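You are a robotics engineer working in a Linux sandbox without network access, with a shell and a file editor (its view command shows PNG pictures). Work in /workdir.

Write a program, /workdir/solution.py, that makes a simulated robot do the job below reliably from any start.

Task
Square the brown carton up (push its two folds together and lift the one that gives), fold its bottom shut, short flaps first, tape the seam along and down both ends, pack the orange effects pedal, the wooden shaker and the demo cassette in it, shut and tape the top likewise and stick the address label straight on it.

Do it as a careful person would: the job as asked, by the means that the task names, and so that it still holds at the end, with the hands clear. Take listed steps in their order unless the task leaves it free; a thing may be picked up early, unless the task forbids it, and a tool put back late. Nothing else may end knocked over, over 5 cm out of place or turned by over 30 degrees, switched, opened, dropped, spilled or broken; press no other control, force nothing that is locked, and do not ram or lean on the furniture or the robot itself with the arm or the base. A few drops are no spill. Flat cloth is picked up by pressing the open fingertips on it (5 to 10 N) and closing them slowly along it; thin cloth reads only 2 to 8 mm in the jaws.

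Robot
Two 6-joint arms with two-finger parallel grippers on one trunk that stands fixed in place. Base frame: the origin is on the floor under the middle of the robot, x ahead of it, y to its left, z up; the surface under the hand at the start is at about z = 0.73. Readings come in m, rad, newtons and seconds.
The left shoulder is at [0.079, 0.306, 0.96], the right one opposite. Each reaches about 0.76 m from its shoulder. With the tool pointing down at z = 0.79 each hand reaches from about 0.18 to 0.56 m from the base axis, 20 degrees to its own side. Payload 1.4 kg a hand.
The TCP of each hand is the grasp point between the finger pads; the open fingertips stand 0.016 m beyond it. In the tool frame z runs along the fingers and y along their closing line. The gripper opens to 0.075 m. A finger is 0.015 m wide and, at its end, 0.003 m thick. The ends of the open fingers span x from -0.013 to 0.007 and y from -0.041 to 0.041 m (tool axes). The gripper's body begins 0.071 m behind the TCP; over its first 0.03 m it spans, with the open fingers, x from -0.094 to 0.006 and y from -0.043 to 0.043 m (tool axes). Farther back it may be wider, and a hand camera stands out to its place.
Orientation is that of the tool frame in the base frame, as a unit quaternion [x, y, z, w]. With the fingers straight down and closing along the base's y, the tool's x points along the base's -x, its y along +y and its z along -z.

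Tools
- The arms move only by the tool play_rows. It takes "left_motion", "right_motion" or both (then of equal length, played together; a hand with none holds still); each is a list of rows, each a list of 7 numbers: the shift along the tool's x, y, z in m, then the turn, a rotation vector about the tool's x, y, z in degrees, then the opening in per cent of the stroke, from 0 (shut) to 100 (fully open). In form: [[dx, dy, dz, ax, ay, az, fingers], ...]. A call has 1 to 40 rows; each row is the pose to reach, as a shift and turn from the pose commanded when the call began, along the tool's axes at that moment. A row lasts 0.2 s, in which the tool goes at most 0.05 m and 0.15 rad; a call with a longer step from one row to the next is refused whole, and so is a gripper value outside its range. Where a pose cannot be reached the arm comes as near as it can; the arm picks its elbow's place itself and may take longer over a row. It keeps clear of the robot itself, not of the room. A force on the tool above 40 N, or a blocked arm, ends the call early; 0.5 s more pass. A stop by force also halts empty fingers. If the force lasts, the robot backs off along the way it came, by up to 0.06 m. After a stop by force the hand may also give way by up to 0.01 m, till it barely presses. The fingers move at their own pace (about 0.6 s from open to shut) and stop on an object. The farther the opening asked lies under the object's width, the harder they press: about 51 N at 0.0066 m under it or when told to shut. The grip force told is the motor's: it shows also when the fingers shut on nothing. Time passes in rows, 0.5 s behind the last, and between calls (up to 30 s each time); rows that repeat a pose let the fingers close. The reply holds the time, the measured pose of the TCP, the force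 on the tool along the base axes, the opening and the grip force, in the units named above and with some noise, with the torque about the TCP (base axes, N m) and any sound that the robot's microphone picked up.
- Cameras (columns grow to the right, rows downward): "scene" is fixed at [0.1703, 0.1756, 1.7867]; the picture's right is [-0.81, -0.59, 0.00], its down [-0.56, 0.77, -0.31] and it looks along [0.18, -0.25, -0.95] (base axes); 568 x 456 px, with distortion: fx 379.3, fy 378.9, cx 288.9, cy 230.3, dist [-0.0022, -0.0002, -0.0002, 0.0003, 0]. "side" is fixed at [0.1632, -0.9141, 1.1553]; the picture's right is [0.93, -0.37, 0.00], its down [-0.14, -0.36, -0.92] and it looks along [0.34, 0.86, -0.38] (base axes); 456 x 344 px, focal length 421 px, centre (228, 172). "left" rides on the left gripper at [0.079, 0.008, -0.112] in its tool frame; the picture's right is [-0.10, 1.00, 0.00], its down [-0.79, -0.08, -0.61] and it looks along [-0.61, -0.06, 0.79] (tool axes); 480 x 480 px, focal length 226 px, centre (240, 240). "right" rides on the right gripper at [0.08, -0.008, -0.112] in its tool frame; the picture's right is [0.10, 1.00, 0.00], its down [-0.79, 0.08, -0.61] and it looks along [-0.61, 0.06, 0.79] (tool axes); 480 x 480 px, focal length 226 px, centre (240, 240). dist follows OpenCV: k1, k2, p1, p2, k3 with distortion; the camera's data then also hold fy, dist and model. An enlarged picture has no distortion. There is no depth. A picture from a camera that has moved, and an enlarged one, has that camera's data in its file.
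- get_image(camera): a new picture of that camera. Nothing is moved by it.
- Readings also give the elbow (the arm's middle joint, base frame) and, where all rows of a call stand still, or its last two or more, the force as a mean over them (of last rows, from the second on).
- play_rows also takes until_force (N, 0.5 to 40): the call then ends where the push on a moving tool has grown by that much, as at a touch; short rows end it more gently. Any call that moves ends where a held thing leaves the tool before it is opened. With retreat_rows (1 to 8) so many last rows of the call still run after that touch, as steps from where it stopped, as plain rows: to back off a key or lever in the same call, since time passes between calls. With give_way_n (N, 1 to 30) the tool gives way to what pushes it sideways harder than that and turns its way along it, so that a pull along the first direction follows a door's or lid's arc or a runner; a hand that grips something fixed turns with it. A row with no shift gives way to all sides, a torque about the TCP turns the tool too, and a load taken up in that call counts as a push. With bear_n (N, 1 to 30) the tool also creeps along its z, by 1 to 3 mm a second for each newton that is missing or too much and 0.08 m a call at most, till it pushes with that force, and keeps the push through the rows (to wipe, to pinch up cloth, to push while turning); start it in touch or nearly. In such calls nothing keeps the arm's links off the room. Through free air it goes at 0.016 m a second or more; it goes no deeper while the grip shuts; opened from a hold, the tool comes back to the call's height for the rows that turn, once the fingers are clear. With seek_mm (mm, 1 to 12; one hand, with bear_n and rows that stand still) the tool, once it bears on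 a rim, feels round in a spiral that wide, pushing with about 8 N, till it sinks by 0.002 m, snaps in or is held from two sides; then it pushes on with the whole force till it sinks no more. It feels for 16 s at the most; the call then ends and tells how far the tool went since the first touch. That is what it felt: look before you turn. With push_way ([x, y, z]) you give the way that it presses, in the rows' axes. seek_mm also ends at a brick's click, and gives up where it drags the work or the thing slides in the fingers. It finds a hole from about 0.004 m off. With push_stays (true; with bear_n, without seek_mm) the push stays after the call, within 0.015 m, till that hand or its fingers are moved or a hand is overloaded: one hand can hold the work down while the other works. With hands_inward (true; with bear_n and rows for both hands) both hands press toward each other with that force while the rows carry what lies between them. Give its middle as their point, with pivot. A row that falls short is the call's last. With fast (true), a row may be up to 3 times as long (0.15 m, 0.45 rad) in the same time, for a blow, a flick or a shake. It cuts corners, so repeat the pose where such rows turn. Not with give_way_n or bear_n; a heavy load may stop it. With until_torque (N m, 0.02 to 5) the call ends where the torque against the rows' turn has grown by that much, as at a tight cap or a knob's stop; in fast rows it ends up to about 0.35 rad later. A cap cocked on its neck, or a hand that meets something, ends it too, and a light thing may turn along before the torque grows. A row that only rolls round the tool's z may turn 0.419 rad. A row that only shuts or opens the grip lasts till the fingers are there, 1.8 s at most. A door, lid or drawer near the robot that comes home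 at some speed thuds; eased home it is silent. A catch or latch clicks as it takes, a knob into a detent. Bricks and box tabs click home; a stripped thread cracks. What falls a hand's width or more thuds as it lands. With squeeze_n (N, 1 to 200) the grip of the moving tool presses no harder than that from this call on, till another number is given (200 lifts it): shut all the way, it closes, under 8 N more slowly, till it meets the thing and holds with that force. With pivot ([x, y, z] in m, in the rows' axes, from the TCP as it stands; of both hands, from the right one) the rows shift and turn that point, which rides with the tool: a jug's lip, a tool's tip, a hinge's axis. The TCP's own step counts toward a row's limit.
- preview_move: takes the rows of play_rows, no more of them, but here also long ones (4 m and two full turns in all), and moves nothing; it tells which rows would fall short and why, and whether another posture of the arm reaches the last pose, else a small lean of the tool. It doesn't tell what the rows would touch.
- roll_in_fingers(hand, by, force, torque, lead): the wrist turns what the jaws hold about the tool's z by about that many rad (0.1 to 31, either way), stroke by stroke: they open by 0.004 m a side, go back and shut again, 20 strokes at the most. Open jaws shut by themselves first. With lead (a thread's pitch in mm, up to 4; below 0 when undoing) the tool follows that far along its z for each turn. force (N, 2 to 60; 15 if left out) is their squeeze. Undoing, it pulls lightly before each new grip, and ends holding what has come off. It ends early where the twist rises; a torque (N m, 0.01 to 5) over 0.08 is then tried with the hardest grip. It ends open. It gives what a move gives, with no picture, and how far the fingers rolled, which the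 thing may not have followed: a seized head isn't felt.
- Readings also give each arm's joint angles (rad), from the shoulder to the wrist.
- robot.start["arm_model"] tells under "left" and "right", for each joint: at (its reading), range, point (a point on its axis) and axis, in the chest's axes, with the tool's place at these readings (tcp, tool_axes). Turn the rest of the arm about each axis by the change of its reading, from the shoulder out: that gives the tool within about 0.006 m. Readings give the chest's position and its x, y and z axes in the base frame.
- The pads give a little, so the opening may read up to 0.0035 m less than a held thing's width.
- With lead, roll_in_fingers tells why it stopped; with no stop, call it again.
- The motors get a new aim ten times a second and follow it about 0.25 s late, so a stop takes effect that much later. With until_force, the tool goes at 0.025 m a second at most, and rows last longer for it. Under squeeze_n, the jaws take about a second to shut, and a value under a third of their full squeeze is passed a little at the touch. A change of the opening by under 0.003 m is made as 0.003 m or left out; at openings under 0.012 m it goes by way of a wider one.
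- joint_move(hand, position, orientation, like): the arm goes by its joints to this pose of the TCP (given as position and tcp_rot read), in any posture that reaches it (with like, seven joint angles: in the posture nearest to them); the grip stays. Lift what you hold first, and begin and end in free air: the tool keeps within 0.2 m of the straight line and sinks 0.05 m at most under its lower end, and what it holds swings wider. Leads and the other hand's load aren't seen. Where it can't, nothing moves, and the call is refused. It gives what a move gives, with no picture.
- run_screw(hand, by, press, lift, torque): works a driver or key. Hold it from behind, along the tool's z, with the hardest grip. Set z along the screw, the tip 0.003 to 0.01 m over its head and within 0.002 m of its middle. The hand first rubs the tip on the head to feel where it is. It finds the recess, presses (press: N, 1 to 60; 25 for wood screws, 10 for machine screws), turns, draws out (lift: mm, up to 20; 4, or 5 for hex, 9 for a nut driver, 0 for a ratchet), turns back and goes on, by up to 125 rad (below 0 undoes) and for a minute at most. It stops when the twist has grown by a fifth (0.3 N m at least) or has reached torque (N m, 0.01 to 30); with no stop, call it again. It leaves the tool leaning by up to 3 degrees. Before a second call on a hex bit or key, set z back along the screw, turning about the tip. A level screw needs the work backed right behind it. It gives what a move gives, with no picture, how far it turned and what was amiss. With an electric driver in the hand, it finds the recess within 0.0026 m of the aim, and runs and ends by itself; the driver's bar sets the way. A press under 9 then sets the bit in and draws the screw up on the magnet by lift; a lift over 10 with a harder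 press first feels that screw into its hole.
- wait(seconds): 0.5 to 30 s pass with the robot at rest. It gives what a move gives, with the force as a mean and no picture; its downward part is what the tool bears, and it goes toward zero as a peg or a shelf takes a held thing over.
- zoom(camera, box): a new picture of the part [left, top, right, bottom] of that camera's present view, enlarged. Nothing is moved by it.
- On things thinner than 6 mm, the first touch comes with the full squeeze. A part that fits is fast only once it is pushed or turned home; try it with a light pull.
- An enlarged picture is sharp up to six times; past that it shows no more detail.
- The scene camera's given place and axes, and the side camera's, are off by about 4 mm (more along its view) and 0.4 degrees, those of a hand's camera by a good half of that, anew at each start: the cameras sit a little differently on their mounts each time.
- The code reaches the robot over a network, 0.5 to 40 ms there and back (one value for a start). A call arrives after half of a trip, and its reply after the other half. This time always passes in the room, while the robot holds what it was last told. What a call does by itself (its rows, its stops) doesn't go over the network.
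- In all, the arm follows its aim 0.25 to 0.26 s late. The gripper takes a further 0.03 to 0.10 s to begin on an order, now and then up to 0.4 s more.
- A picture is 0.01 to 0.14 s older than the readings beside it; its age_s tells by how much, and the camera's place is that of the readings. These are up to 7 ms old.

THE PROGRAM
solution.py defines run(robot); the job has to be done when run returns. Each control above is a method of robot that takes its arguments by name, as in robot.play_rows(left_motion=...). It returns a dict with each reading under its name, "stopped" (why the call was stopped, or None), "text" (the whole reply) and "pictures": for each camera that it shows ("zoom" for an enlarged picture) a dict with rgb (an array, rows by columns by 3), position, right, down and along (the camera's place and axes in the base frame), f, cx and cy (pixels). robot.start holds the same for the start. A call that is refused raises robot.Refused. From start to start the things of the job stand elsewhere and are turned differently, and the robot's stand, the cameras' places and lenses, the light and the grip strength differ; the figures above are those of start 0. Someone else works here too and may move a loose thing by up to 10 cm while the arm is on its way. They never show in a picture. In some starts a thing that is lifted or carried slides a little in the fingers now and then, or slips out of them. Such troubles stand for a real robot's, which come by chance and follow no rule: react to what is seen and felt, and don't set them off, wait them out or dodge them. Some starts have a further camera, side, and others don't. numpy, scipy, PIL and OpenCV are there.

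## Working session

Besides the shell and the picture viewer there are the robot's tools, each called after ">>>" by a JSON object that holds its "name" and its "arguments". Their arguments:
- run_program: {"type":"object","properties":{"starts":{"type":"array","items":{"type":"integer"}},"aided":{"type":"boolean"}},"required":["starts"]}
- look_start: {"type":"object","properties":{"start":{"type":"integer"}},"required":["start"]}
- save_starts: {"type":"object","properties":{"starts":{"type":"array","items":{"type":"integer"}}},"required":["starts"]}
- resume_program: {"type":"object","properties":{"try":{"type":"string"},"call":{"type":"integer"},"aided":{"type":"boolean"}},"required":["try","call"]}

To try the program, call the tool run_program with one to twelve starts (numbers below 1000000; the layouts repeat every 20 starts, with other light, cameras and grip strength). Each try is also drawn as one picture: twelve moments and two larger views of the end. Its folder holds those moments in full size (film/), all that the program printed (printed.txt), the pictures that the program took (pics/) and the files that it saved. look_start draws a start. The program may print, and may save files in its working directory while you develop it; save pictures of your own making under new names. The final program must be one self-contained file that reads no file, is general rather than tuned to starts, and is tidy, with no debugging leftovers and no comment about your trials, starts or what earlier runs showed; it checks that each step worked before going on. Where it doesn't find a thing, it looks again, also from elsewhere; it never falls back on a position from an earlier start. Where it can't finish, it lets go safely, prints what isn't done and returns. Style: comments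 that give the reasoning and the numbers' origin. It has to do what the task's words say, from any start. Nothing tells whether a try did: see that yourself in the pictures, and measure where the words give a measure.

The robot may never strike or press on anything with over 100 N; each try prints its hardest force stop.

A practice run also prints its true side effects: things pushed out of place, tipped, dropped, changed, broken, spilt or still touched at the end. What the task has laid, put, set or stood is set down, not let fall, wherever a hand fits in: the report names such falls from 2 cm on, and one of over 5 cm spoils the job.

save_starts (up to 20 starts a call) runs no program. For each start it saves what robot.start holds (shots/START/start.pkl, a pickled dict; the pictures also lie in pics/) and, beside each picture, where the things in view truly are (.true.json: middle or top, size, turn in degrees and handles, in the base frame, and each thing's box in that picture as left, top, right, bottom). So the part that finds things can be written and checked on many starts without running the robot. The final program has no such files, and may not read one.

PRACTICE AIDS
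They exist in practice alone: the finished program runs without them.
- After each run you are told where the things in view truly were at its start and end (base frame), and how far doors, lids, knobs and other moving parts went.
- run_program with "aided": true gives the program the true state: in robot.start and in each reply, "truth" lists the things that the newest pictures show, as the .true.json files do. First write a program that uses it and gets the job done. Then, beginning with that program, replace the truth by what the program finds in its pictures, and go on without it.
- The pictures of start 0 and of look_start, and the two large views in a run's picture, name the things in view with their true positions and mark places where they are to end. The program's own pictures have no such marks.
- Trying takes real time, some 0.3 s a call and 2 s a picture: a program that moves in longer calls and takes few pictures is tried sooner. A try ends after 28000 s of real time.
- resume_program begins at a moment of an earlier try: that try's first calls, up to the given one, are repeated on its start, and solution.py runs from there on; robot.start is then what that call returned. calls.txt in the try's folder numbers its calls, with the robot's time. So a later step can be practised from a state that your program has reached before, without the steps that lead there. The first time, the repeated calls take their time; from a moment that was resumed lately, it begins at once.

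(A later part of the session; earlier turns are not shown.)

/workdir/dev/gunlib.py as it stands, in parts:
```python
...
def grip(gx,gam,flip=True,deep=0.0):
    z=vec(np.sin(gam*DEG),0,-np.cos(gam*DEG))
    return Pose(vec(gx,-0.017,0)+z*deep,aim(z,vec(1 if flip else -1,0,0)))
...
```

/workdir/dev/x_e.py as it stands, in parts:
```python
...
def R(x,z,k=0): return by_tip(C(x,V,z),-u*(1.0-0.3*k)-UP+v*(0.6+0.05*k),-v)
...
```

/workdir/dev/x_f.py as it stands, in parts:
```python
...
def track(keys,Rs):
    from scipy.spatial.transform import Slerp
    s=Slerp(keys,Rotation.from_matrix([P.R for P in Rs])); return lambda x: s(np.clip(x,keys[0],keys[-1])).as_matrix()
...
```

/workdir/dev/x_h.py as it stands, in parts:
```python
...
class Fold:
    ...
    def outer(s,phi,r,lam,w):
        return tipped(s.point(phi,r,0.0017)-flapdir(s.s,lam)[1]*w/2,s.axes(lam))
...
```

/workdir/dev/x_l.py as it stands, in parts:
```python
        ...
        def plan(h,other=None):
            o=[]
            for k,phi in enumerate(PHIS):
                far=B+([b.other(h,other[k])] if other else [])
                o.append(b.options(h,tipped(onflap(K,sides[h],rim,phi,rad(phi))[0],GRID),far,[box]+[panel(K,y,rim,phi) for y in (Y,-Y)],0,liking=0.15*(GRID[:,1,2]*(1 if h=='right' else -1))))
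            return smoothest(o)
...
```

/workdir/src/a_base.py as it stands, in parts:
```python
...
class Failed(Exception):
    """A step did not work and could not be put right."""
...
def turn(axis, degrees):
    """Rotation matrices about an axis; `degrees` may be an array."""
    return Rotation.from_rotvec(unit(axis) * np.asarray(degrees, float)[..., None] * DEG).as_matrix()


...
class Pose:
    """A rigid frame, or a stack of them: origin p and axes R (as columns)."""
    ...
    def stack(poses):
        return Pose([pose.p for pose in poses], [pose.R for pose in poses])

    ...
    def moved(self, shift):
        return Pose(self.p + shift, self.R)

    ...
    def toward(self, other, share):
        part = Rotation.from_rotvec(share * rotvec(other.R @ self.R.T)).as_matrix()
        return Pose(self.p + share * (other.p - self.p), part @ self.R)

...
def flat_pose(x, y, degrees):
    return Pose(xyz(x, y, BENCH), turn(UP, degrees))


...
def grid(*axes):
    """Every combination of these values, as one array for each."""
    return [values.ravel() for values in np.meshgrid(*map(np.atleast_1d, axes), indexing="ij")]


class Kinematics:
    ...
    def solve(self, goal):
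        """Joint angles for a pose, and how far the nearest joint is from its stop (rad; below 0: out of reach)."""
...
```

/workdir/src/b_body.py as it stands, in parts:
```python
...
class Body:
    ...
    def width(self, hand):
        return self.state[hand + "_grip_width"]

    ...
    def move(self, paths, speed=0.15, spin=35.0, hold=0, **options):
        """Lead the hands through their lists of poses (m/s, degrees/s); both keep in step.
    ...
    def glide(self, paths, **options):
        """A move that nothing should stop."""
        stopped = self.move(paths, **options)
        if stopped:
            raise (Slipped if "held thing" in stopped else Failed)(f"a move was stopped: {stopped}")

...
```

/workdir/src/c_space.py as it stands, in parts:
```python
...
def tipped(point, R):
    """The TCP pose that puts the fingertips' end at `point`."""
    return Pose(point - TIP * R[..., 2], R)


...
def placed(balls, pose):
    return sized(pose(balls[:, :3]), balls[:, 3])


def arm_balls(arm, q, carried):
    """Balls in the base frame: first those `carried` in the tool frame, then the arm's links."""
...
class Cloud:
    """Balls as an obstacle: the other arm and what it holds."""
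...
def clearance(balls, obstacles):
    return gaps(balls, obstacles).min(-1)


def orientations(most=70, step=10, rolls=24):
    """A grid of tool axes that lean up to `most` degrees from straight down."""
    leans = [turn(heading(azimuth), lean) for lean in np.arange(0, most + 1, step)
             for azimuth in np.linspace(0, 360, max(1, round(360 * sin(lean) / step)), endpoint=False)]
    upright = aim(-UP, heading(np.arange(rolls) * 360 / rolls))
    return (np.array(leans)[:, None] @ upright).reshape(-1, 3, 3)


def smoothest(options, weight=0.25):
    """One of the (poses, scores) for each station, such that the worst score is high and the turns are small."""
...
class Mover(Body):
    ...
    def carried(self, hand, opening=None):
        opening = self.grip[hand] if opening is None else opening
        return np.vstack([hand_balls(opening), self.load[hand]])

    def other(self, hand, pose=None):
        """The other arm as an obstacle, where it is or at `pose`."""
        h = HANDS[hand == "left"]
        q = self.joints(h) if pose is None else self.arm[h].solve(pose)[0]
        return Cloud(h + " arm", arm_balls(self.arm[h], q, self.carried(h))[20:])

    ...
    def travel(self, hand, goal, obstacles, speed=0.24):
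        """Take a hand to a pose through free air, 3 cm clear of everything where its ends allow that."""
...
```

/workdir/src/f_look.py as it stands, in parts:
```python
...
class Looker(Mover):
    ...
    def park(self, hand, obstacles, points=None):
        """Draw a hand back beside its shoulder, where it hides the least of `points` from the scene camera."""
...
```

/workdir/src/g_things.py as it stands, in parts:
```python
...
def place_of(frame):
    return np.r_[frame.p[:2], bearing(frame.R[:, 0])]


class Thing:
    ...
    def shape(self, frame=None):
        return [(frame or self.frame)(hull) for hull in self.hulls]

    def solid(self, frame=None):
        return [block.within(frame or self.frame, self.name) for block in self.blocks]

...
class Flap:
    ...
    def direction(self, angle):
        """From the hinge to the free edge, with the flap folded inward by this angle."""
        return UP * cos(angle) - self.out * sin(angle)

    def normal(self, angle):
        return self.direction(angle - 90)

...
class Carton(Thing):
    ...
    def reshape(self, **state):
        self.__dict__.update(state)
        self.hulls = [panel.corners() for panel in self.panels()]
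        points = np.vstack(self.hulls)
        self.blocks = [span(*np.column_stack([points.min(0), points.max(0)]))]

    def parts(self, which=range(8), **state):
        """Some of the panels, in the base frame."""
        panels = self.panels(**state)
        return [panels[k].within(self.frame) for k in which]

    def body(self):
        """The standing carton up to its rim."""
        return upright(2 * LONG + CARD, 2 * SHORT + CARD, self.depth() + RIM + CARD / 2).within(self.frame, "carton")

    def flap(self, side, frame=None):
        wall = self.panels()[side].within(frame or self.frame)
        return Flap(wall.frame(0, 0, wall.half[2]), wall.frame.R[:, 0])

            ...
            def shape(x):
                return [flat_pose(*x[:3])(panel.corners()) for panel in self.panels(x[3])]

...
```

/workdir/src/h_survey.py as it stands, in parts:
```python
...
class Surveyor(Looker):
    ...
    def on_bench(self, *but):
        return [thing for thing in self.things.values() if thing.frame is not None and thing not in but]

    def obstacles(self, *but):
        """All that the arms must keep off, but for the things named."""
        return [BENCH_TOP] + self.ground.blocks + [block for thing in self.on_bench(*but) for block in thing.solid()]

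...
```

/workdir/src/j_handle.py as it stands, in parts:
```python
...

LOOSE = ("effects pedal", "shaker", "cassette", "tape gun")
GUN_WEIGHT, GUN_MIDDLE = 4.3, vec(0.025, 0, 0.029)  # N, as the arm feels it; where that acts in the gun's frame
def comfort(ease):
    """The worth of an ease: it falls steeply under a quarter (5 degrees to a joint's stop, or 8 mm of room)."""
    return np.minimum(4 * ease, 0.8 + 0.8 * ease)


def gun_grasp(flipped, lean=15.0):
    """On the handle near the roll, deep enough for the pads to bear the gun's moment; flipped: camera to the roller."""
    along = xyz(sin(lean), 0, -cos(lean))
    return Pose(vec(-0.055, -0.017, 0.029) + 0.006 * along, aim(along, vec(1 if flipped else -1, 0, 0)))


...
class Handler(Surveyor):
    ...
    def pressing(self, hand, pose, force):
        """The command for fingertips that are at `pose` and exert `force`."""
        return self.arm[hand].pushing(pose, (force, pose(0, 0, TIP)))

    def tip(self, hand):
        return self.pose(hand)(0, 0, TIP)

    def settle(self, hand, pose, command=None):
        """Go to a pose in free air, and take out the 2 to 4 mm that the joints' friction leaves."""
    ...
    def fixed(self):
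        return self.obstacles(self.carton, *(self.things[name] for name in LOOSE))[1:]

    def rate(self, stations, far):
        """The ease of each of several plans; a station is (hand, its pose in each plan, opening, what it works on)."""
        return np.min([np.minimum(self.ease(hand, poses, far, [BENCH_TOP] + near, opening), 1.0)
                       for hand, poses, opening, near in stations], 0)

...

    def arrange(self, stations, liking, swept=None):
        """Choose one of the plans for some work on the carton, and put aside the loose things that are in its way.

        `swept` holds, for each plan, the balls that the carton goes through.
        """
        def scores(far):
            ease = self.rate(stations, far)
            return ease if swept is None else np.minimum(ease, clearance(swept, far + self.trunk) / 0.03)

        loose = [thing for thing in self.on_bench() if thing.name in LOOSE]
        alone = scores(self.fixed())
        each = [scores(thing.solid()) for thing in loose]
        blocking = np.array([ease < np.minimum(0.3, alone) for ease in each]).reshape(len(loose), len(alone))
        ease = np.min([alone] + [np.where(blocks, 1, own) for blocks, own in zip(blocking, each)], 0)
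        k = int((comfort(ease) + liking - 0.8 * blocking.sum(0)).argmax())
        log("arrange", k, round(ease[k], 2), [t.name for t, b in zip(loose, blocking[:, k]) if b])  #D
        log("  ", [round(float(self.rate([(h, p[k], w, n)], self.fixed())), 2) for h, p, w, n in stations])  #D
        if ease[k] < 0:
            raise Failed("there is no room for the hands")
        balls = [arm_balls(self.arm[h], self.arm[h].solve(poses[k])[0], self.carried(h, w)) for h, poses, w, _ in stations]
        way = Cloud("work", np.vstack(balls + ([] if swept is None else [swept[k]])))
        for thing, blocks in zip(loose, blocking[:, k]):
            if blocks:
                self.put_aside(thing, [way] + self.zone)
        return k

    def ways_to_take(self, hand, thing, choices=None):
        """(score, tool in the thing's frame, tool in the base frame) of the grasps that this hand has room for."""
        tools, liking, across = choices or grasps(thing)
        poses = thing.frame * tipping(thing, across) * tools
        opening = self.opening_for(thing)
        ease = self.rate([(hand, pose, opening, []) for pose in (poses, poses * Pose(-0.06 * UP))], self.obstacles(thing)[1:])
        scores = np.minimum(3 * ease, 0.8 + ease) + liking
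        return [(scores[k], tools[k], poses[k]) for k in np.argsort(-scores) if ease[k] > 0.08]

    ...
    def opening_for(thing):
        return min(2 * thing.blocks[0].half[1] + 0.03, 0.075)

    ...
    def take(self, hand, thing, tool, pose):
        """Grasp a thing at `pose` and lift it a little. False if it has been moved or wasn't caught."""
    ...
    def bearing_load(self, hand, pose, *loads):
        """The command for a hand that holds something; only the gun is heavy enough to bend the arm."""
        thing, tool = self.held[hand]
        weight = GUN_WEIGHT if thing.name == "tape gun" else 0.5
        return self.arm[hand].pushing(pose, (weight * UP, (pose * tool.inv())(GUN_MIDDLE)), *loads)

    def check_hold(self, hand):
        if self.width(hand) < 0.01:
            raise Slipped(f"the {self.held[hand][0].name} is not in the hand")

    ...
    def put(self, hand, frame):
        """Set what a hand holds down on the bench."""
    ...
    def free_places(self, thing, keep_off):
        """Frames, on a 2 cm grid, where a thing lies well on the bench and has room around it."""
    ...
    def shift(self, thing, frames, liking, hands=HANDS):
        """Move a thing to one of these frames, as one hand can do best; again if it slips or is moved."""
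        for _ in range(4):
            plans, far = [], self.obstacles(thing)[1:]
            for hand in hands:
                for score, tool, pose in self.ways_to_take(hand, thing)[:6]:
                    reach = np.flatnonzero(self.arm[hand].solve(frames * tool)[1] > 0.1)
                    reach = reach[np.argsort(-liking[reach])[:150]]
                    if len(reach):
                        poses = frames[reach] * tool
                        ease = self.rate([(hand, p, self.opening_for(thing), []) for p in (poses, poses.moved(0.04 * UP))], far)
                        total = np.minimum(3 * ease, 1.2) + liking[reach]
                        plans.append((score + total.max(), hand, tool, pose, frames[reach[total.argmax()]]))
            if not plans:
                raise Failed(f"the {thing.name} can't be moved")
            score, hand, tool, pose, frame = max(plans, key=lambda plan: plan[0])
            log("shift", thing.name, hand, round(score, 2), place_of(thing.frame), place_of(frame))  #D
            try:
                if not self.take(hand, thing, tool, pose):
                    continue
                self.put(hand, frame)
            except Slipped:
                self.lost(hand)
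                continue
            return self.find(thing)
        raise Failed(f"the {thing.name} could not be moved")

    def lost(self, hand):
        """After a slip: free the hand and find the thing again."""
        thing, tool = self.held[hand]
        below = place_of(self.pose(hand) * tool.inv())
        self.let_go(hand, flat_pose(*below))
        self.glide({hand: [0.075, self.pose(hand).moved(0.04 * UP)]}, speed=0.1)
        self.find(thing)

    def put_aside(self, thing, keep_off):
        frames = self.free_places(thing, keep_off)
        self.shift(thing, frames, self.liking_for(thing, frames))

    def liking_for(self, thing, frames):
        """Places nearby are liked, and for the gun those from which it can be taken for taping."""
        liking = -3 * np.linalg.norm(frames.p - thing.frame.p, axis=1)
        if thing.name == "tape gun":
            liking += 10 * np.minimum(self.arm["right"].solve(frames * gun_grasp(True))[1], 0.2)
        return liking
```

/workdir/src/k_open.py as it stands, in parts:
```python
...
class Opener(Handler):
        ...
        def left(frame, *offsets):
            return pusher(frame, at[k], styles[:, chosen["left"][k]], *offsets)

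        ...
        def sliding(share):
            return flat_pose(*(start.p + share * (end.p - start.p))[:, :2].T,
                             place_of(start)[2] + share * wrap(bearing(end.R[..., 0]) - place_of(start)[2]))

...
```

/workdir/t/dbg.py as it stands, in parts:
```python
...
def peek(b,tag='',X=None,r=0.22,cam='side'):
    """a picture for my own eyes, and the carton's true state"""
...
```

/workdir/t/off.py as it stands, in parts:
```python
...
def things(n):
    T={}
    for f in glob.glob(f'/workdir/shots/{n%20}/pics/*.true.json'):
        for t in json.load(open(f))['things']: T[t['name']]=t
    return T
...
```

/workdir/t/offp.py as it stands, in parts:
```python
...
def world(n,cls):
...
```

```bash
cd /workdir
python3 - <<'E'
import re
p='src/j_handle.py'; s=open(p).read()
a=s.index('    def arrange(self'); b=s.index('    def ways_to_take')
s=s[:a]+'''    def judge(self, stations, swept=None):
        """The worth of each of several plans: its ease, less 0.8 for each loose thing that would have to give way.

        `swept` holds, for each plan, the balls that the carton or the gun goes through.
        """
        def scores(far):
            ease = self.rate(stations, far)
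            return ease if swept is None else np.minimum(ease, clearance(swept, far + self.trunk) / 0.03)

        alone = scores(self.fixed())
        each = np.array([alone] + [scores(thing.solid()) for thing in self.on_bench() if thing.name in LOOSE])
        blocking = each < np.minimum(0.3, alone)
        ease = np.where(blocking, 1, each).min(0)
        return comfort(ease) - 0.8 * blocking.sum(0), ease

    def room_for(self, stations, k, swept=None):
        """All that plan k goes through, as an obstacle."""
        balls = [arm_balls(self.arm[h], self.arm[h].solve(poses[k])[0], self.carried(h, w)) for h, poses, w, _ in stations]
        return Cloud("work", np.vstack(balls + ([] if swept is None else [swept[k]])))

    def arrange(self, stations, liking, swept=None):
        """Choose one of the plans for some work on the carton, and put aside the loose things that are in its way."""
        worth, ease = self.judge(stations, swept)
        k = int((worth + liking).argmax())
        log("arrange", k, round(ease[k], 2), round(worth[k], 2), [round(float(self.rate([(h, p[k], w, n)], self.fixed())), 2) for h, p, w, n in stations])  #D
        if ease[k] < 0:
            raise Failed("there is no room for the hands")
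        keep_off = [self.room_for(stations, k, swept)] + self.zone
        for thing in self.on_bench():
            balls = np.vstack([block.balls(0.004) for block in thing.solid()]) if thing.name in LOOSE else None
            if balls is not None and clearance(balls, keep_off) < 0.005:
                self.put_aside(thing, keep_off)
        return k

'''+s[b:]
open(p,'w').write(s)
E
cat > src/l_fold.py <<'E'
from k_open import *

CREASE = 0.27  # N m: the moment at which a short flap's crease gives, measured with the arm
TUCKED = 165  # from here a short flap springs back to 90 degrees; above 80 it would wedge the long ones
LONG_REST = 50  # where a long flap springs back to from the level


def ploughing(flap, camera, forward, along):
    """The stages (angle, tool, opening, force, where that acts) of folding a short flap with one hand.

    A sideways push would slide the light carton away. So the open hand comes down astride the flap, and the slope of
    its inner finger ploughs the edge inward with a force that points mostly down. Past the level, the outer finger
    backs the wall and the jaws squeeze the flap against it.
    """
    upright = turn(flap.out, forward) @ aim(-UP, np.multiply.outer(camera, flap.along))
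    shift, stages = np.multiply.outer(along, flap.along), []

    def add(angle, tip, lean, opening, force, at):
        tool = tipped(tip + shift + flap.normal(lean) * opening / 2, turn(flap.along, -lean) @ upright)
        stages.append((angle, tool, opening, force, at + shift))

    for angle in (0, 12, 25, 40, 55):
        edge, force = flap.point(angle, FLAP, CARD / 2), CREASE / (FLAP * sin(angle + 22)) if angle else 1.0
        add(angle, edge - 0.028 * flap.direction(42) + 0.008 * flap.normal(42), 42, 0.062, -force * flap.direction(-22), edge)
    for angle, lean, slant in ((70, 30, 14), (85, 15, 4), (100, 3, -3)):
        point = flap.point(angle, 0.048, 0.003)
        add(angle, point, lean, 0.062, -CREASE / 0.048 * flap.direction(-slant), point)
    for angle in np.linspace(118, TUCKED, 4):
        point = flap.point(angle, np.interp(angle, (100, 165), (0.048, 0.038)), CARD / 2)
        opening = (flap.hinge - point) @ flap.out + np.interp(angle, (100, 135), (0.014, 0.002))
        add(angle, point, 0, opening, -(CREASE / 0.043 * sin(angle) + 1) * UP, point)
    return stages


def on_long_flap(flap, angle, off=0.004):
    """Where a fingertip pushes a long flap: far out for the leverage, yet clear of the other hand at the end."""
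    return flap.point(angle, np.interp(angle, (0, 60, 90), (0.058, 0.056, 0.048)), off)


class Folder(Opener):
    """Folds the flaps of the standing carton."""

    def fold_short(self, side):
        carton = self.carton
        styles = grid((-1, 1), np.arange(-30, 31, 10), (-0.04, -0.025, -0.01, 0.01, 0.025, 0.04))
        others = carton.parts([5 - side, 6, 7])
        stations = [("right", tool, opening, others) for _, tool, opening, _, _ in ploughing(carton.flap(side), *styles)]
        k = self.arrange([stations[i] for i in (0, 4, 7, 11)], -2 * np.abs(styles[2]) - np.abs(styles[1]) / 200)
        log("short", side, [s[k] for s in styles])  #D
        stages = ploughing(carton.flap(side), *(values[k] for values in styles))
        _, first, opening, _, _ = stages[0]
        above = first.moved(0.04 * UP + 0.01 * carton.flap(side).out)
        self.move({"right": [opening]}, squeeze_n=200)
        self.travel("right", above, self.obstacles())
        for angle, tool, opening, force, at in stages:
            self.grip["right"] = opening
            self.move({"right": self.arm["right"].pushing(tool, (force, at))}, speed=0.06, spin=25, hold=1 + 2 * (angle == TUCKED))
            if angle in (55, TUCKED): peek(self, f"short {angle} w={self.width('right')}")  #D
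        for _, tool, opening, _, _ in stages[10:6:-1]:
            self.grip["right"] = opening
            self.move({"right": tool}, speed=0.06)
        self.move({"right": self.cmd["right"].moved(0.1 * UP)}, speed=0.1)
        carton.flaps[side] = 90
        carton.reshape()

    def plan_long(self, sides):
        """For each hand, its tool axes at four angles of its long flap; and the worst ease among them."""
        carton, axes, plans, worst = self.carton, orientations(), {}, {}
        for hand in ("left", "right", "left"):
            options, partner = [], plans.get(HANDS[hand == "left"])
            for k, angle in enumerate((0, 30, 60, 90)):
                far = self.obstacles(carton) + ([self.other(hand, partner[k])] if partner else [])
                near = [carton.body()] + carton.parts((6, 7), flaps=(90, 90, angle, angle))
                inward = axes[:, 1, 2] * (1 if hand == "right" else -1)
                poses = tipped(on_long_flap(carton.flap(sides[hand]), angle), axes)
                options.append(self.options(hand, poses, far, near, 0.0, 0.15 * inward))
            plans[hand], worst[hand] = smoothest(options)
        return min(worst.values()), sides, plans

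    def fold_long(self):
        """Fold both long flaps at once, so that the two pushes cancel."""
        carton = self.carton
        self.move({h: [0.0] for h in HANDS})
        ease, sides, plans = max((self.plan_long(dict(zip(HANDS, sides))) for sides in ((2, 3), (3, 2))), key=lambda plan: plan[0])
        log("long", round(ease, 2), sides)  #D
        if ease < 0:
            raise Failed("there is no room to fold the long flaps")
        flaps = {h: carton.flap(sides[h]) for h in HANDS}

        def pushing(hand, angle, force=0.0, off=0.004):
            k = min(int(angle / 30), 2)
            axes = plans[hand][k].toward(plans[hand][k + 1], min(angle / 30 - k, 1)).R
            return self.pressing(hand, tipped(on_long_flap(flaps[hand], angle, off), axes), -force * flaps[hand].normal(angle))

        for h in ("right", "left"):
            self.travel(h, pushing(h, 0, 0, 0.035), self.obstacles())
        self.move({h: pushing(h, 0, 0, 0.012) for h in HANDS}, hold=1)
        force = 1.0
        for angle in (0, 12, 25, 40, 55, 70, 82, 92, 95):
            self.move({h: pushing(h, angle, force) for h in HANDS}, speed=0.06, hold=2)
            # The creases give at about 6 N; each step pushes a newton harder than the last one needed.
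            force = np.clip(np.mean([self.force(h) @ flaps[h].normal(angle) for h in HANDS]) + 1, 6, 16)
            if angle in (40, 95): peek(self, f"long {angle} F={force:.1f}")  #D
        self.move({h: [pushing(h, angle) for angle in (75, 55, 35)] + [pushing(h, 35, 0, 0.03)] for h in HANDS}, speed=0.06)
        carton.flaps[2:] = LONG_REST
        carton.reshape(shear=90)

    def drag(self, goals, liking):
        """Pinch a long flap and slide the standing carton to one of these frames."""
        carton = self.carton
        goal, side, camera, forward = grid(np.arange(len(goals.p)), (2, 3), (-1, 1), (-30, -15, 0, 15, 30))
        flaps = [carton.flap(k, Pose()) for k in range(4)]
        tools = Pose.stack([tipped(flaps[k].point(carton.flaps[k], FLAP - 0.02),
                                   turn(flaps[k].along, -carton.flaps[k]) @ turn(flaps[k].out, lean) @ aim(-UP, way * flaps[k].along))
                            for k, way, lean in zip(side, camera, forward)])
        start, end, back = carton.frame * tools, goals[goal] * tools, Pose(-0.05 * UP)
        k = self.arrange([("right", pose, 0.024, []) for pose in (start * back, start, end, end * back)],
                         liking[goal] - np.abs(forward) / 200, placed(carton.blocks[0].balls(0.015), goals[goal]))
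        log("drag", place_of(carton.frame), place_of(goals[goal[k]]), side[k], camera[k], forward[k])  #D
        self.move({"right": [0.024]})
        self.travel("right", start[k] * back, self.obstacles())
        self.settle("right", start[k])
        self.move({"right": [0.0]}, hold=3, squeeze_n=200)
        way = [carton.frame.toward(goals[goal[k]], share) * tools[k] for share in (0.25, 0.5, 0.75, 1)]
        self.move({"right": way}, speed=0.06, spin=20, hold=2)
        self.move({"right": [0.024] * 3 + [end[k] * back]}, speed=0.08)
        carton.frame = goals[goal[k]]
        self.track()
E
cat > src/m_tape.py <<'E'
from l_fold import *

ROLLER, ROLLER_RADIUS = vec(0.1415, -0.05, 0.029), 0.012  # the roller's middle, in the gun's frame
END = LONG + CARD / 2 + ROLLER_RADIUS  # from the carton's middle to that of a roller on an end wall
# The roller's place along the seam and over the top, and the gun's pitch, at the turning points of a strip.
# The tape wraps the roller on one side only, so the gun has to pitch forward as it goes round the carton.
STRIP = ((-END - 0.02, -0.055, -10), (-END, 0.012, -10), (0.04, 0.012, 20), (END, 0.012, 58), (END, -0.062, 58),
         (END, -0.062, 33), (END + 0.05, -0.062, 50))


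def gun_at(frame, top, along, up, pitch, aside=0.0):
    """The gun's frame with its roller over the seam, which it follows from right to left."""
    return frame * Pose((-along, aside, top + up), aim(vec(0, -1, 0), vec(sin(pitch), 0, -cos(pitch)))) * Pose(-ROLLER)


def holding(frame, top, lean, yaw=0.0, camera=1):
    """The open left hand with one fingertip on each long flap."""
    return frame * tipped(xyz(-0.03, 0, top), turn(UP, yaw) @ aim(xyz(sin(lean), 0, -cos(lean)), xyz(0, 0, camera)))


class Taper(Folder):
    """Tapes the seam with the tape gun."""

    def strip_room(self, frames, top):
        """The right hand's stations for a strip, and the balls that the gun goes through."""
        guns = [gun_at(frames, top, *point) for point in STRIP]
        balls = np.vstack([block.balls(0.025) for block in self.things["tape gun"].blocks])
        return ([("right", gun * gun_grasp(True), 0.024, []) for gun in guns], np.concatenate([placed(balls, gun) for gun in guns], -2))

    def take_gun(self):
        """Take the gun with the camera toward its roller: only so can the wrist follow it round the carton."""
        gun = self.things["tape gun"]
        choices = (Pose.stack([gun_grasp(True)]), vec(0), vec(0))
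        for _ in range(5):
            ways = self.ways_to_take("right", gun, choices)
            if not ways:
                frames = self.free_places(gun, self.zone)
                frames = frames[self.arm["right"].solve(frames * gun_grasp(True))[1] > 0.1]
                frames = frames[self.can_take("right", gun, frames * gun_grasp(True)) > 0.3]
                self.shift(gun, frames, self.liking_for(gun, frames))
                continue
            try:
                if self.take("right", gun, *ways[0][1:]):
                    return
            except Slipped:
                self.lost("right")
        raise Failed("the tape gun could not be taken")

    def tape(self):
        carton = self.carton
        top = 2 * carton.body().half[2]
        stations, swept = self.strip_room(Pose.stack([carton.frame]), top)
        self.arrange(stations, 0.0, swept)
        self.park("left", self.obstacles())
        self.take_gun()
        rest, tool = self.last_seen, self.held["right"][1]
        self.travel("right", self.bearing_load("right", gun_at(carton.frame, top, -END - 0.04, 0, -10) * tool), self.obstacles(), 0.15)
        self.check_hold("right")
        self.hold_shut(top)
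        self.lay_strip(top)
        self.glide({"left": [self.pose("left"), self.pose("left").moved(0.06 * UP + 0.02 * carton.frame.R[:, 1])]}, speed=0.08)
        self.park("left", self.obstacles(), np.vstack(carton.shape()))
        self.put("right", rest)

    def hold_shut(self, top):
        """Press both long flaps down with the left hand; its 16 N also keep the carton from sliding."""
        carton = self.carton
        lean, yaw, camera = grid(np.arange(20, 61, 10), np.arange(-20, 21, 10), (-1, 1))
        poses = holding(carton.frame, top, lean, yaw, camera)
        ease = self.rate([("left", poses.moved(rise * UP), 0.06, [carton.body()]) for rise in (0, 0.06)], self.obstacles(carton)[1:])
        pose = poses[int((ease - np.abs(yaw) / 100).argmax())]
        log("holder", round(ease.max(), 2))  #D
        self.move({"left": [0.06]})
        self.travel("left", pose.moved(0.08 * UP), self.obstacles())
        self.move({"left": [pose.moved(0.045 * UP), self.pressing("left", pose.moved(0.02 * UP), -9 * UP),
                            self.pressing("left", pose, -16 * UP)]}, speed=0.06, hold=2)
        peek(self, f"held {carton.frame.inv()(self.tip('left'))} {self.force('left')}")  #D
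        carton.flaps[2:] = 90
        carton.reshape()

    def stand_by(self, top):
        """Move the left hand from the seam to the far flap, where the gun passes it."""
        carton, tool = self.carton, self.held["right"][1]
        far = self.obstacles(carton) + [self.other("left", gun_at(carton.frame, top, *point) * tool)
                                        for point in ((-0.03, 0.012, -5),) + STRIP[2:6]]
        axes = orientations()
        options = [self.options("left", tipped(carton.frame(-along, 0.06, top), axes), far, [carton.body()], 0.0) for along in (0, 0.03, 0.06, 0.09)]
        poses, scores = max(options, key=lambda option: option[1].max())
        pose, now = poses[int(scores.argmax())], self.pose("left")
        log("stand by", round(scores.max(), 2), carton.frame.inv()(pose(0, 0, TIP)))  #D
        self.move({"left": [now, now.moved(0.04 * UP - 0.02 * carton.frame.R[:, 0]), 0.0]}, speed=0.06)
        self.travel("left", pose.moved(0.03 * UP), self.obstacles())
        self.move({"left": [pose, self.pressing("left", pose, -14 * UP)]}, speed=0.06, hold=1)

    def lay_strip(self, top):
        """Roll the tape up the right end, along the seam and down the left end, and cut it."""
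        frame, tool = self.carton.frame, self.held["right"][1]

        def roller():
            x, y, z = frame.inv()((self.pose("right") * tool.inv())(ROLLER))
            return -x, z - top

        def roll(along, up, pitch, forward=0.0, down=0.0, aside=0.0, hold=1):
            gun = gun_at(frame, top, along, up, pitch, aside)
            command = self.bearing_load("right", gun * tool, (-forward * frame.R[:, 0] - down * UP, gun(ROLLER)))
            self.move({"right": command}, speed=0.04, spin=15, hold=hold)
            self.check_hold("right")
            log(now(self), "roll", np.round([along * 1000, up * 1000, pitch, forward, down]), np.round(1000 * frame.inv()((self.pose("right") * tool.inv())(ROLLER)) * (-1, 1, 1) - (0, 0, 1000 * top)), np.round((self.force("right") + 4.3 * UP) @ frame.R))  #D
            return roller()

        roll(*STRIP[0])
        roll(-END, -0.055, -10, 2, hold=2)
        wall = roll(-END + 0.004, -0.055, -10, 4, hold=2)[0]
        # Pushed at the wall, the roller is raised until it snaps over the edge. It would fall back if pressed down before.
        for up in np.arange(-0.012, 0.031, 0.003):
            along, level = roll(wall + max(up, 0), up, -10, 4)
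            if along > wall + 0.022:
                break
        else:
            raise Failed("the roller does not get over the carton's edge")
        for along, down in zip(np.linspace(along + 0.01, -0.03, 3), (3, 5, 5)):
            roll(along, level, -5, 2, down, hold=2)
        peek(self, "first end")  #D
        self.stand_by(top)
        level, edge = roller()[1], wall + 2 * END - 2 * ROLLER_RADIUS
        for along, pitch in ((0.04, 20), (0.07, 45), (edge, 58)):
            roll(along, level, pitch, 1.5, 5, hold=2)
        level = roller()[1]
        for along in edge + np.arange(0.006, 0.06, 0.006):
            wall, up = roll(along, level, 58, 1.5, 4)
            if up < level - 0.008:
                break
        else:
            raise Failed("the roller does not find the carton's far edge")
        wall = roll(wall, level - 0.024, 58, -2)[0]
        for up in (-0.03, -0.062):
            roll(wall, level - ROLLER_RADIUS + up, 58, -4, 1)
        peek(self, "second end")  #D
        # Pitched back, the gun brings its blade onto the tape, at 39 degrees.
        wall, up = roller()
        for pitch in (45, 33):
            roll(wall, up, pitch, -3, hold=2)
        roll(wall + 0.03, up, 45)
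        roll(wall + 0.05, up, 50, aside=-0.04)
        roll(wall + 0.05, up + 0.02, 50, aside=-0.09)
        peek(self, "cut")  #D
E
python3 - <<'E'
p='/workdir/src/j_handle.py'; s=open(p).read()
s=s.replace('''        opening = self.opening_for(thing)
        ease = self.rate([(hand, pose, opening, []) for pose in (poses, poses * Pose(-0.06 * UP))], self.obstacles(thing)[1:])
        scores''','''        ease = self.can_take(hand, thing, poses)
        scores''')
s=s.replace('''    def ways_to_take(''','''    def can_take(self, hand, thing, poses):
        """The ease of coming to a thing at these poses, or of leaving it."""
        stations = [(hand, pose, self.opening_for(thing), []) for pose in (poses, poses * Pose(-0.06 * UP))]
        return self.rate(stations, self.obstacles(thing)[1:])

    def ways_to_take(''')
s=s.replace('''            plans, far = [], self.obstacles(thing)[1:]
''','''            plans = []
''')
s=s.replace('''                        poses = frames[reach] * tool
                        ease = self.rate([(hand, p, self.opening_for(thing), []) for p in (poses, poses.moved(0.04 * UP))], far)
                        total = np.minimum(3 * ease, 1.2) + liking[reach]
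''','''                        total = np.minimum(3 * self.can_take(hand, thing, frames[reach] * tool), 1.2) + liking[reach]
''')
open(p,'w').write(s)
E
grep -n "def push\b\|def push(" -A3 dev/*.py | head; grep -n "def hinge\|def onflap\|def flapdir" -A3 dev/x_f.py dev/x_j.py | head -30; grep -n "^GRID" dev/*.py
```

```text
dev/dbg.py:81:def push(b,h,P,F): return b.arm[h].pushing(P,(np.asarray(F,float),P(0,0,TIP)))
dev/dbg.py-82-def pick(b,h,points,alongs,B,sides=None,opening=0):
dev/dbg.py-83-    best=None
dev/dbg.py-84-    for al in alongs:
dev/x_f.py:5:def hinge(K,side,rim): 
dev/x_f.py-6-    s=K.R@side; return K(side[0]*HALF[0],side[1]*HALF[1],rim),s
dev/x_f.py:7:def flapdir(s,phi): return UP*np.cos(phi*DEG)-s*np.sin(phi*DEG), s*np.cos(phi*DEG)+UP*np.sin(phi*DEG)
dev/x_f.py-8-def panel(K,side,rim,phi):
dev/x_f.py-9-    h,s=hinge(K,side,rim); d,n=flapdir(s,phi)
dev/x_f.py-10-    return Block('flap',Pose(h+d*0.0375,np.column_stack([d,np.cross(n,d),n])),(0.075,0.142 if side[0] else 0.206,0.0033))
--
dev/x_f.py:20:def onflap(K,side,rim,phi,r,along=0,off=0.004):
dev/x_f.py-21-    h,s=hinge(K,side,rim); d,n=flapdir(s,phi)
dev/x_f.py-22-    return h+r*d+off*n+along*np.cross(UP,s),n
dev/x_f.py-23-def describe(b,h,Ps):
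dev/x_f.py:4:GRID=orientations()
```

```bash
cd /workdir; cat > t/p2.py <<'E'
from offp import *
from m_tape import *
b=world(9,Taper); b.ground.blocks=[]
for t in b.things.values():
    if t is not b.carton: t.frame=None
c=b.carton; c.reshape(stance='standing',shear=90)
xs=np.arange(0.34,0.55,0.04); ys=np.arange(-0.38,0.06,0.07); hs=(-100,-80,-60)
F=flat_pose(*grid(hs,xs,ys))
def show(n,e):
    e=np.clip(e,-0.09,0.99).reshape(len(hs),len(xs),len(ys)); print(n)
    for i,x in enumerate(xs): print('%.2f '%x,'  |  '.join(' '.join('%d'%(v*10) if v>=0 else '-' for v in e[k,i]) for k in range(len(hs))))
print(ys.round(2))
for top in (0.179,0.105): show(f'gun {top}',b.rate(b.strip_room(F,top)[0],[]))
for top in (0.179,0.105): show(f'hold {top}',np.max([b.rate([('left',holding(F,top+z,l,0,cam),0.06,[]) for z in (0,0.06)],[]) for l in (30,45,60) for cam in (1,)],0))
for side in (0,1):
    st=grid((-1,1),np.arange(-30,31,15),(-0.025,0.025)); S=ploughing(c.flap(side,Pose()),*st)
    E=np.array([b.rate([('right',F*S[i][1][j],S[i][2],[]) for i in (0,4,7,11)],[]) for j in range(len(st[0]))]); show(f'short {side}',E.max(0)); j=np.clip(E,-0.2,1).mean(1).argmax(); print([s[j] for s in st])
E
cd t; python3 p2.py
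```

```text
[-0.38 -0.31 -0.24 -0.17 -0.1  -0.03  0.04]
gun 0.179
0.34  - - - - - - -  |  - - - - - - -  |  - - - - - - -
0.38  - - - - - - -  |  - - - - - - -  |  - - - - - - -
0.42  - - - - - - -  |  - - - - - - -  |  - - - - - - -
0.46  - - - - - - -  |  - - - - - - -  |  - - - - - - -
0.50  - - - - - - -  |  - - - - - - -  |  - - - - - - -
0.54  - - - - - - -  |  - - - - - - -  |  - - - - - - -
gun 0.105
0.34  - - - - - - -  |  - - - - - - -  |  - - - - - - -
0.38  - - - - - - -  |  - - - - - - -  |  - - - - - - -
0.42  - - - - - - -  |  - - - - - - -  |  - - - - - - -
0.46  - - - - - - -  |  - - - - - - -  |  - - - - - - -
0.50  - - - - - - -  |  - - - - - - -  |  - - - - - - -
0.54  - - - - - - -  |  - - - - - - -  |  - - - - - - -
hold 0.179
0.34  - - - - - - -  |  - - - - - - -  |  - - - - - - -
0.38  - - - - - - -  |  - - - - - - -  |  - - - - - - -
0.42  - - - - - - -  |  - - - - - - -  |  - - - - - - -
0.46  - - - - - - -  |  - - - - - - -  |  - - - - - - -
0.50  - - - - - - -  |  - - - - - - -  |  - - - - - - -
0.54  - - - - - - -  |  - - - - - - -  |  - - - - - - -
hold 0.105
0.34  - - - - - - -  |  - - - - - - -  |  - - - - - - -
0.38  - - - - - - -  |  - - - - - - -  |  - - - - - - -
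0.42  - - - - - - -  |  - - - - - - -  |  - - - - - - -
0.46  - - - - - - -  |  - - - - - - -  |  - - - - - - -
0.50  - - - - - - -  |  - - - - - - -  |  - - - - - - -
0.54  - - - - - - -  |  - - - - - - -  |  - - - - - - -
short 0
0.34  - - - - - - -  |  - - - - - - -  |  - - - - - - -
0.38  - - - - - - -  |  - - - - - - -  |  - - - - - - -
0.42  - - - - - - -  |  - - - - - - -  |  - - - - - - -
0.46  - - - - - - -  |  - - - - - - -  |  - - - - - - -
0.50  - - - - - - -  |  - - - - - - -  |  - - - - - - -
0.54  - - - - - - -  |  - - - - - - -  |  - - - - - - -
[np.int64(-1), np.int64(-30), np.float64(-0.025)]
short 1
0.34  - - - - - - -  |  - - - - - - -  |  - - - - - - -
0.38  - - - - - - -  |  - - - - - - -  |  - - - - - - -
0.42  - - - - - - -  |  - - - - - - -  |  - - - - - - -
0.46  - - - - - - -  |  - - - - - - -  |  - - - - - - -
0.50  - - - - - - -  |  - - - - - - -  |  - - - - - - -
0.54  - - - - - - -  |  - - - - - - -  |  - - - - - - -
[np.int64(-1), np.int64(-30), np.float64(-0.025)]
```

```bash
cd /workdir/t; sed -i 's/^F=flat_pose(\*grid(hs,xs,ys))/H_,X_,Y_=grid(hs,xs,ys); F=flat_pose(X_,Y_,H_)/' p2.py; python3 p2.py
```

```text
[-0.38 -0.31 -0.24 -0.17 -0.1  -0.03  0.04]
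gun 0.179
0.34  6 4 3 - - - -  |  6 5 5 4 3 - -  |  - - - - - - -
0.38  8 5 4 - - - -  |  8 8 7 6 5 - -  |  1 3 1 - - - -
0.42  9 7 5 - - - -  |  9 9 9 8 7 - -  |  1 7 9 8 5 3 -
0.46  9 9 7 - - - -  |  9 9 9 9 6 - -  |  0 9 9 9 9 9 -
0.50  9 9 3 - - - -  |  9 9 9 9 - - -  |  - 9 9 9 9 9 -
0.54  9 9 - - - - -  |  9 9 9 9 - - -  |  - - 9 9 9 9 -
gun 0.105
0.34  6 4 3 - - - -  |  2 2 2 2 2 - -  |  - - - - - - -
0.38  8 5 4 - - - -  |  5 8 7 6 5 - -  |  - - - - - - -
0.42  9 7 5 - - - -  |  8 9 9 8 7 - -  |  - 3 4 4 4 2 -
0.46  9 9 7 - - - -  |  9 9 9 9 9 - -  |  - 4 8 8 8 8 4
0.50  9 9 8 - - - -  |  9 9 9 9 6 - -  |  0 4 9 9 9 9 0
0.54  9 9 - - - - -  |  9 9 9 9 - - -  |  - 6 9 9 9 9 -
hold 0.179
0.34  - - - - - 3 9  |  - - - - - - -  |  - - - - - - -
0.38  - - - - - 5 9  |  - - - - - - -  |  - - - - - - -
0.42  - - - - 1 6 9  |  - - - - - - -  |  - - - - - - -
0.46  - - - - 2 8 9  |  - - - - - - -  |  - - - - - - -
0.50  - - - - 2 9 4  |  - - - - - - 0  |  - - - - - - -
0.54  - - - - - - -  |  - - - - - - 1  |  - - - - - - -
hold 0.105
0.34  - - - - - 3 9  |  - - - - - - -  |  - - - - - - -
0.38  - - - - - 5 9  |  - - - - - - -  |  - - - - - - -
0.42  - - - - 1 6 9  |  - - - - - - -  |  - - - - - - -
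0.46  - - - - 2 8 9  |  - - - - - - -  |  - - - - - - -
0.50  - - - - 4 9 9  |  - - - - - - 0  |  - - - - - - -
0.54  - - - - - 2 -  |  - - - - - - 1  |  - - - - - - -
short 0
0.34  9 9 9 9 9 9 9  |  9 9 9 9 9 9 9  |  5 9 9 9 9 9 9
0.38  9 9 9 9 9 9 7  |  9 9 9 9 9 9 9  |  6 9 9 9 9 9 9
0.42  9 9 9 9 9 9 4  |  9 9 9 9 9 9 9  |  5 9 9 9 9 9 9
0.46  9 9 9 9 9 6 -  |  9 9 9 9 9 9 5  |  4 9 9 9 9 9 9
0.50  9 9 9 9 9 - -  |  9 9 9 9 9 9 -  |  2 9 9 9 9 9 9
0.54  9 9 9 9 4 - -  |  9 9 9 9 9 6 -  |  - 7 9 9 9 9 4
[np.int64(1), np.int64(-30), np.float64(0.025)]
short 1
0.34  9 9 9 9 4 - -  |  9 9 9 9 9 9 2  |  9 9 9 9 9 9 9
0.38  9 9 9 9 5 - -  |  9 9 9 9 9 9 3  |  9 9 9 9 9 9 9
0.42  9 9 9 9 6 - -  |  9 9 9 9 9 9 4  |  9 9 9 9 9 9 9
0.46  9 9 9 9 5 - -  |  9 9 9 9 9 9 4  |  9 9 9 9 9 9 9
0.50  9 9 9 9 4 - -  |  9 9 9 9 9 9 -  |  9 9 9 9 9 9 9
0.54  9 9 9 9 2 - -  |  9 9 9 9 9 9 -  |  9 9 9 9 9 9 8
[np.int64(-1), np.int64(30), np.float64(-0.025)]
```

```bash
cd /workdir/t; sed -i 's/for cam in (1,)\],0))/for cam in (-1,)],0))/; s/^for top in (0.179,0.105): show(f.gun/#&/; s/^for side in (0,1)/for side in ()/' p2.py
cat >> p2.py <<'E'
for l in (40,55): show(f'hold lean {l}',b.rate([('left',holding(F,0.105,l,0,-1),0.06,[]),('left',holding(F,0.24,l,0,-1),0.06,[])],[]))
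for h,e in (('left',-1),('right',1)):
    st=grid((30,45,60),(-40,-20,0,20,40),(-1,1)); E=[]
    for l,y,cam in zip(*st):
        R=turn(UP,y)@aim(vec(-e*sin(l),0,-cos(l)),vec(0,0,cam))
        E.append(b.rate([(h,F*tipped(vec(e*0.108,v,z),R),0,[]) for v,z in ((-0.042,0.14),(-0.02,0.2),(0.065,0.12))],[]))
    E=np.array(E); show(f'lay {h}',E.max(0)); j=np.clip(E,-0.2,1).mean(1).argmax(); print([s[j] for s in st])
E
python3 p2.py
```

```text
[-0.38 -0.31 -0.24 -0.17 -0.1  -0.03  0.04]
hold 0.179
0.34  - 5 9 9 9 9 9  |  - 9 9 9 9 9 9  |  - 9 9 9 9 9 9
0.38  - - 9 9 9 9 9  |  - 9 9 9 9 9 9  |  - 9 9 9 9 9 9
0.42  - - 2 9 9 9 9  |  - 2 9 9 9 9 9  |  - 9 9 9 9 9 9
0.46  - - - 4 9 9 7  |  - - 9 9 9 9 9  |  - - 9 9 9 9 9
0.50  - - - - - 4 1  |  - - - 9 9 9 9  |  - - 9 9 9 9 9
0.54  - - - - - - -  |  - - - 3 9 9 9  |  - - 1 9 9 9 9
hold 0.105
0.34  - 9 9 9 9 9 9  |  5 9 9 9 9 9 9  |  6 9 9 9 9 9 9
0.38  - 4 9 9 9 9 9  |  - 9 9 9 9 9 9  |  - 9 9 9 9 9 9
0.42  - - 9 9 9 9 9  |  - 9 9 9 9 9 9  |  - 9 9 9 9 9 9
0.46  - - - 9 9 9 9  |  - 0 9 9 9 9 9  |  - 9 9 9 9 9 9
0.50  - - - - 9 9 9  |  - - 9 9 9 9 9  |  - - 9 9 9 9 9
0.54  - - - - - - -  |  - - - 9 9 9 9  |  - - 9 9 9 9 9
hold lean 40
0.34  - - - 9 9 9 9  |  - - 7 9 9 9 9  |  - - 9 9 9 9 9
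0.38  - - - 4 9 9 9  |  - - - 9 9 9 9  |  - - 3 9 9 9 9
0.42  - - - - 7 9 8  |  - - - 8 9 9 9  |  - - - 9 9 9 9
0.46  - - - - - 5 4  |  - - - - 9 9 9  |  - - - 6 9 9 9
0.50  - - - - - - -  |  - - - - - 9 9  |  - - - - 9 9 9
0.54  - - - - - - -  |  - - - - - - 5  |  - - - - - 9 9
hold lean 55
0.34  - - 9 9 9 9 9  |  - 9 9 9 9 9 9  |  - 9 9 9 9 9 9
0.38  - - 7 9 9 9 9  |  - 3 9 9 9 9 9  |  - 8 9 9 9 9 9
0.42  - - - 9 9 9 9  |  - - 9 9 9 9 9  |  - - 9 9 9 9 9
0.46  - - - - 9 9 7  |  - - 4 9 9 9 9  |  - - 9 9 9 9 9
0.50  - - - - - - 0  |  - - - 9 9 9 9  |  - - 4 9 9 9 9
0.54  - - - - - - -  |  - - - - 8 9 9  |  - - - 9 9 9 9
lay left
0.34  9 9 9 9 9 9 9  |  9 9 9 9 9 9 9  |  9 9 9 9 9 9 9
0.38  8 9 9 9 9 9 9  |  9 9 9 9 9 9 9  |  9 9 9 9 9 9 9
0.42  - 9 9 9 9 9 9  |  9 9 9 9 9 9 9  |  9 9 9 9 9 9 9
0.46  - 8 9 9 9 9 9  |  4 9 9 9 9 9 9  |  9 9 9 9 9 9 9
0.50  - - 9 9 9 9 9  |  - 9 9 9 9 9 9  |  5 9 9 9 9 9 9
0.54  - - - 9 9 9 9  |  - 4 9 9 9 9 9  |  - 9 9 9 9 9 9
[np.int64(60), np.int64(20), np.int64(-1)]
lay right
0.34  9 9 9 9 9 9 9  |  5 9 9 9 9 9 9  |  - 3 8 9 9 9 9
0.38  9 9 9 9 9 9 9  |  5 9 9 9 9 9 9  |  - 2 7 9 9 9 9
0.42  9 9 9 9 9 9 9  |  4 9 9 9 9 9 9  |  - 0 5 9 9 9 9
0.46  9 9 9 9 9 9 9  |  3 9 9 9 9 9 9  |  - - 3 8 9 9 9
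0.50  9 9 9 9 9 9 9  |  - 8 9 9 9 9 9  |  - - - - 8 9 9
0.54  9 9 9 9 9 9 9  |  - - 9 9 9 9 9  |  - - - - - - -
[np.int64(45), np.int64(-40), np.int64(-1)]
```

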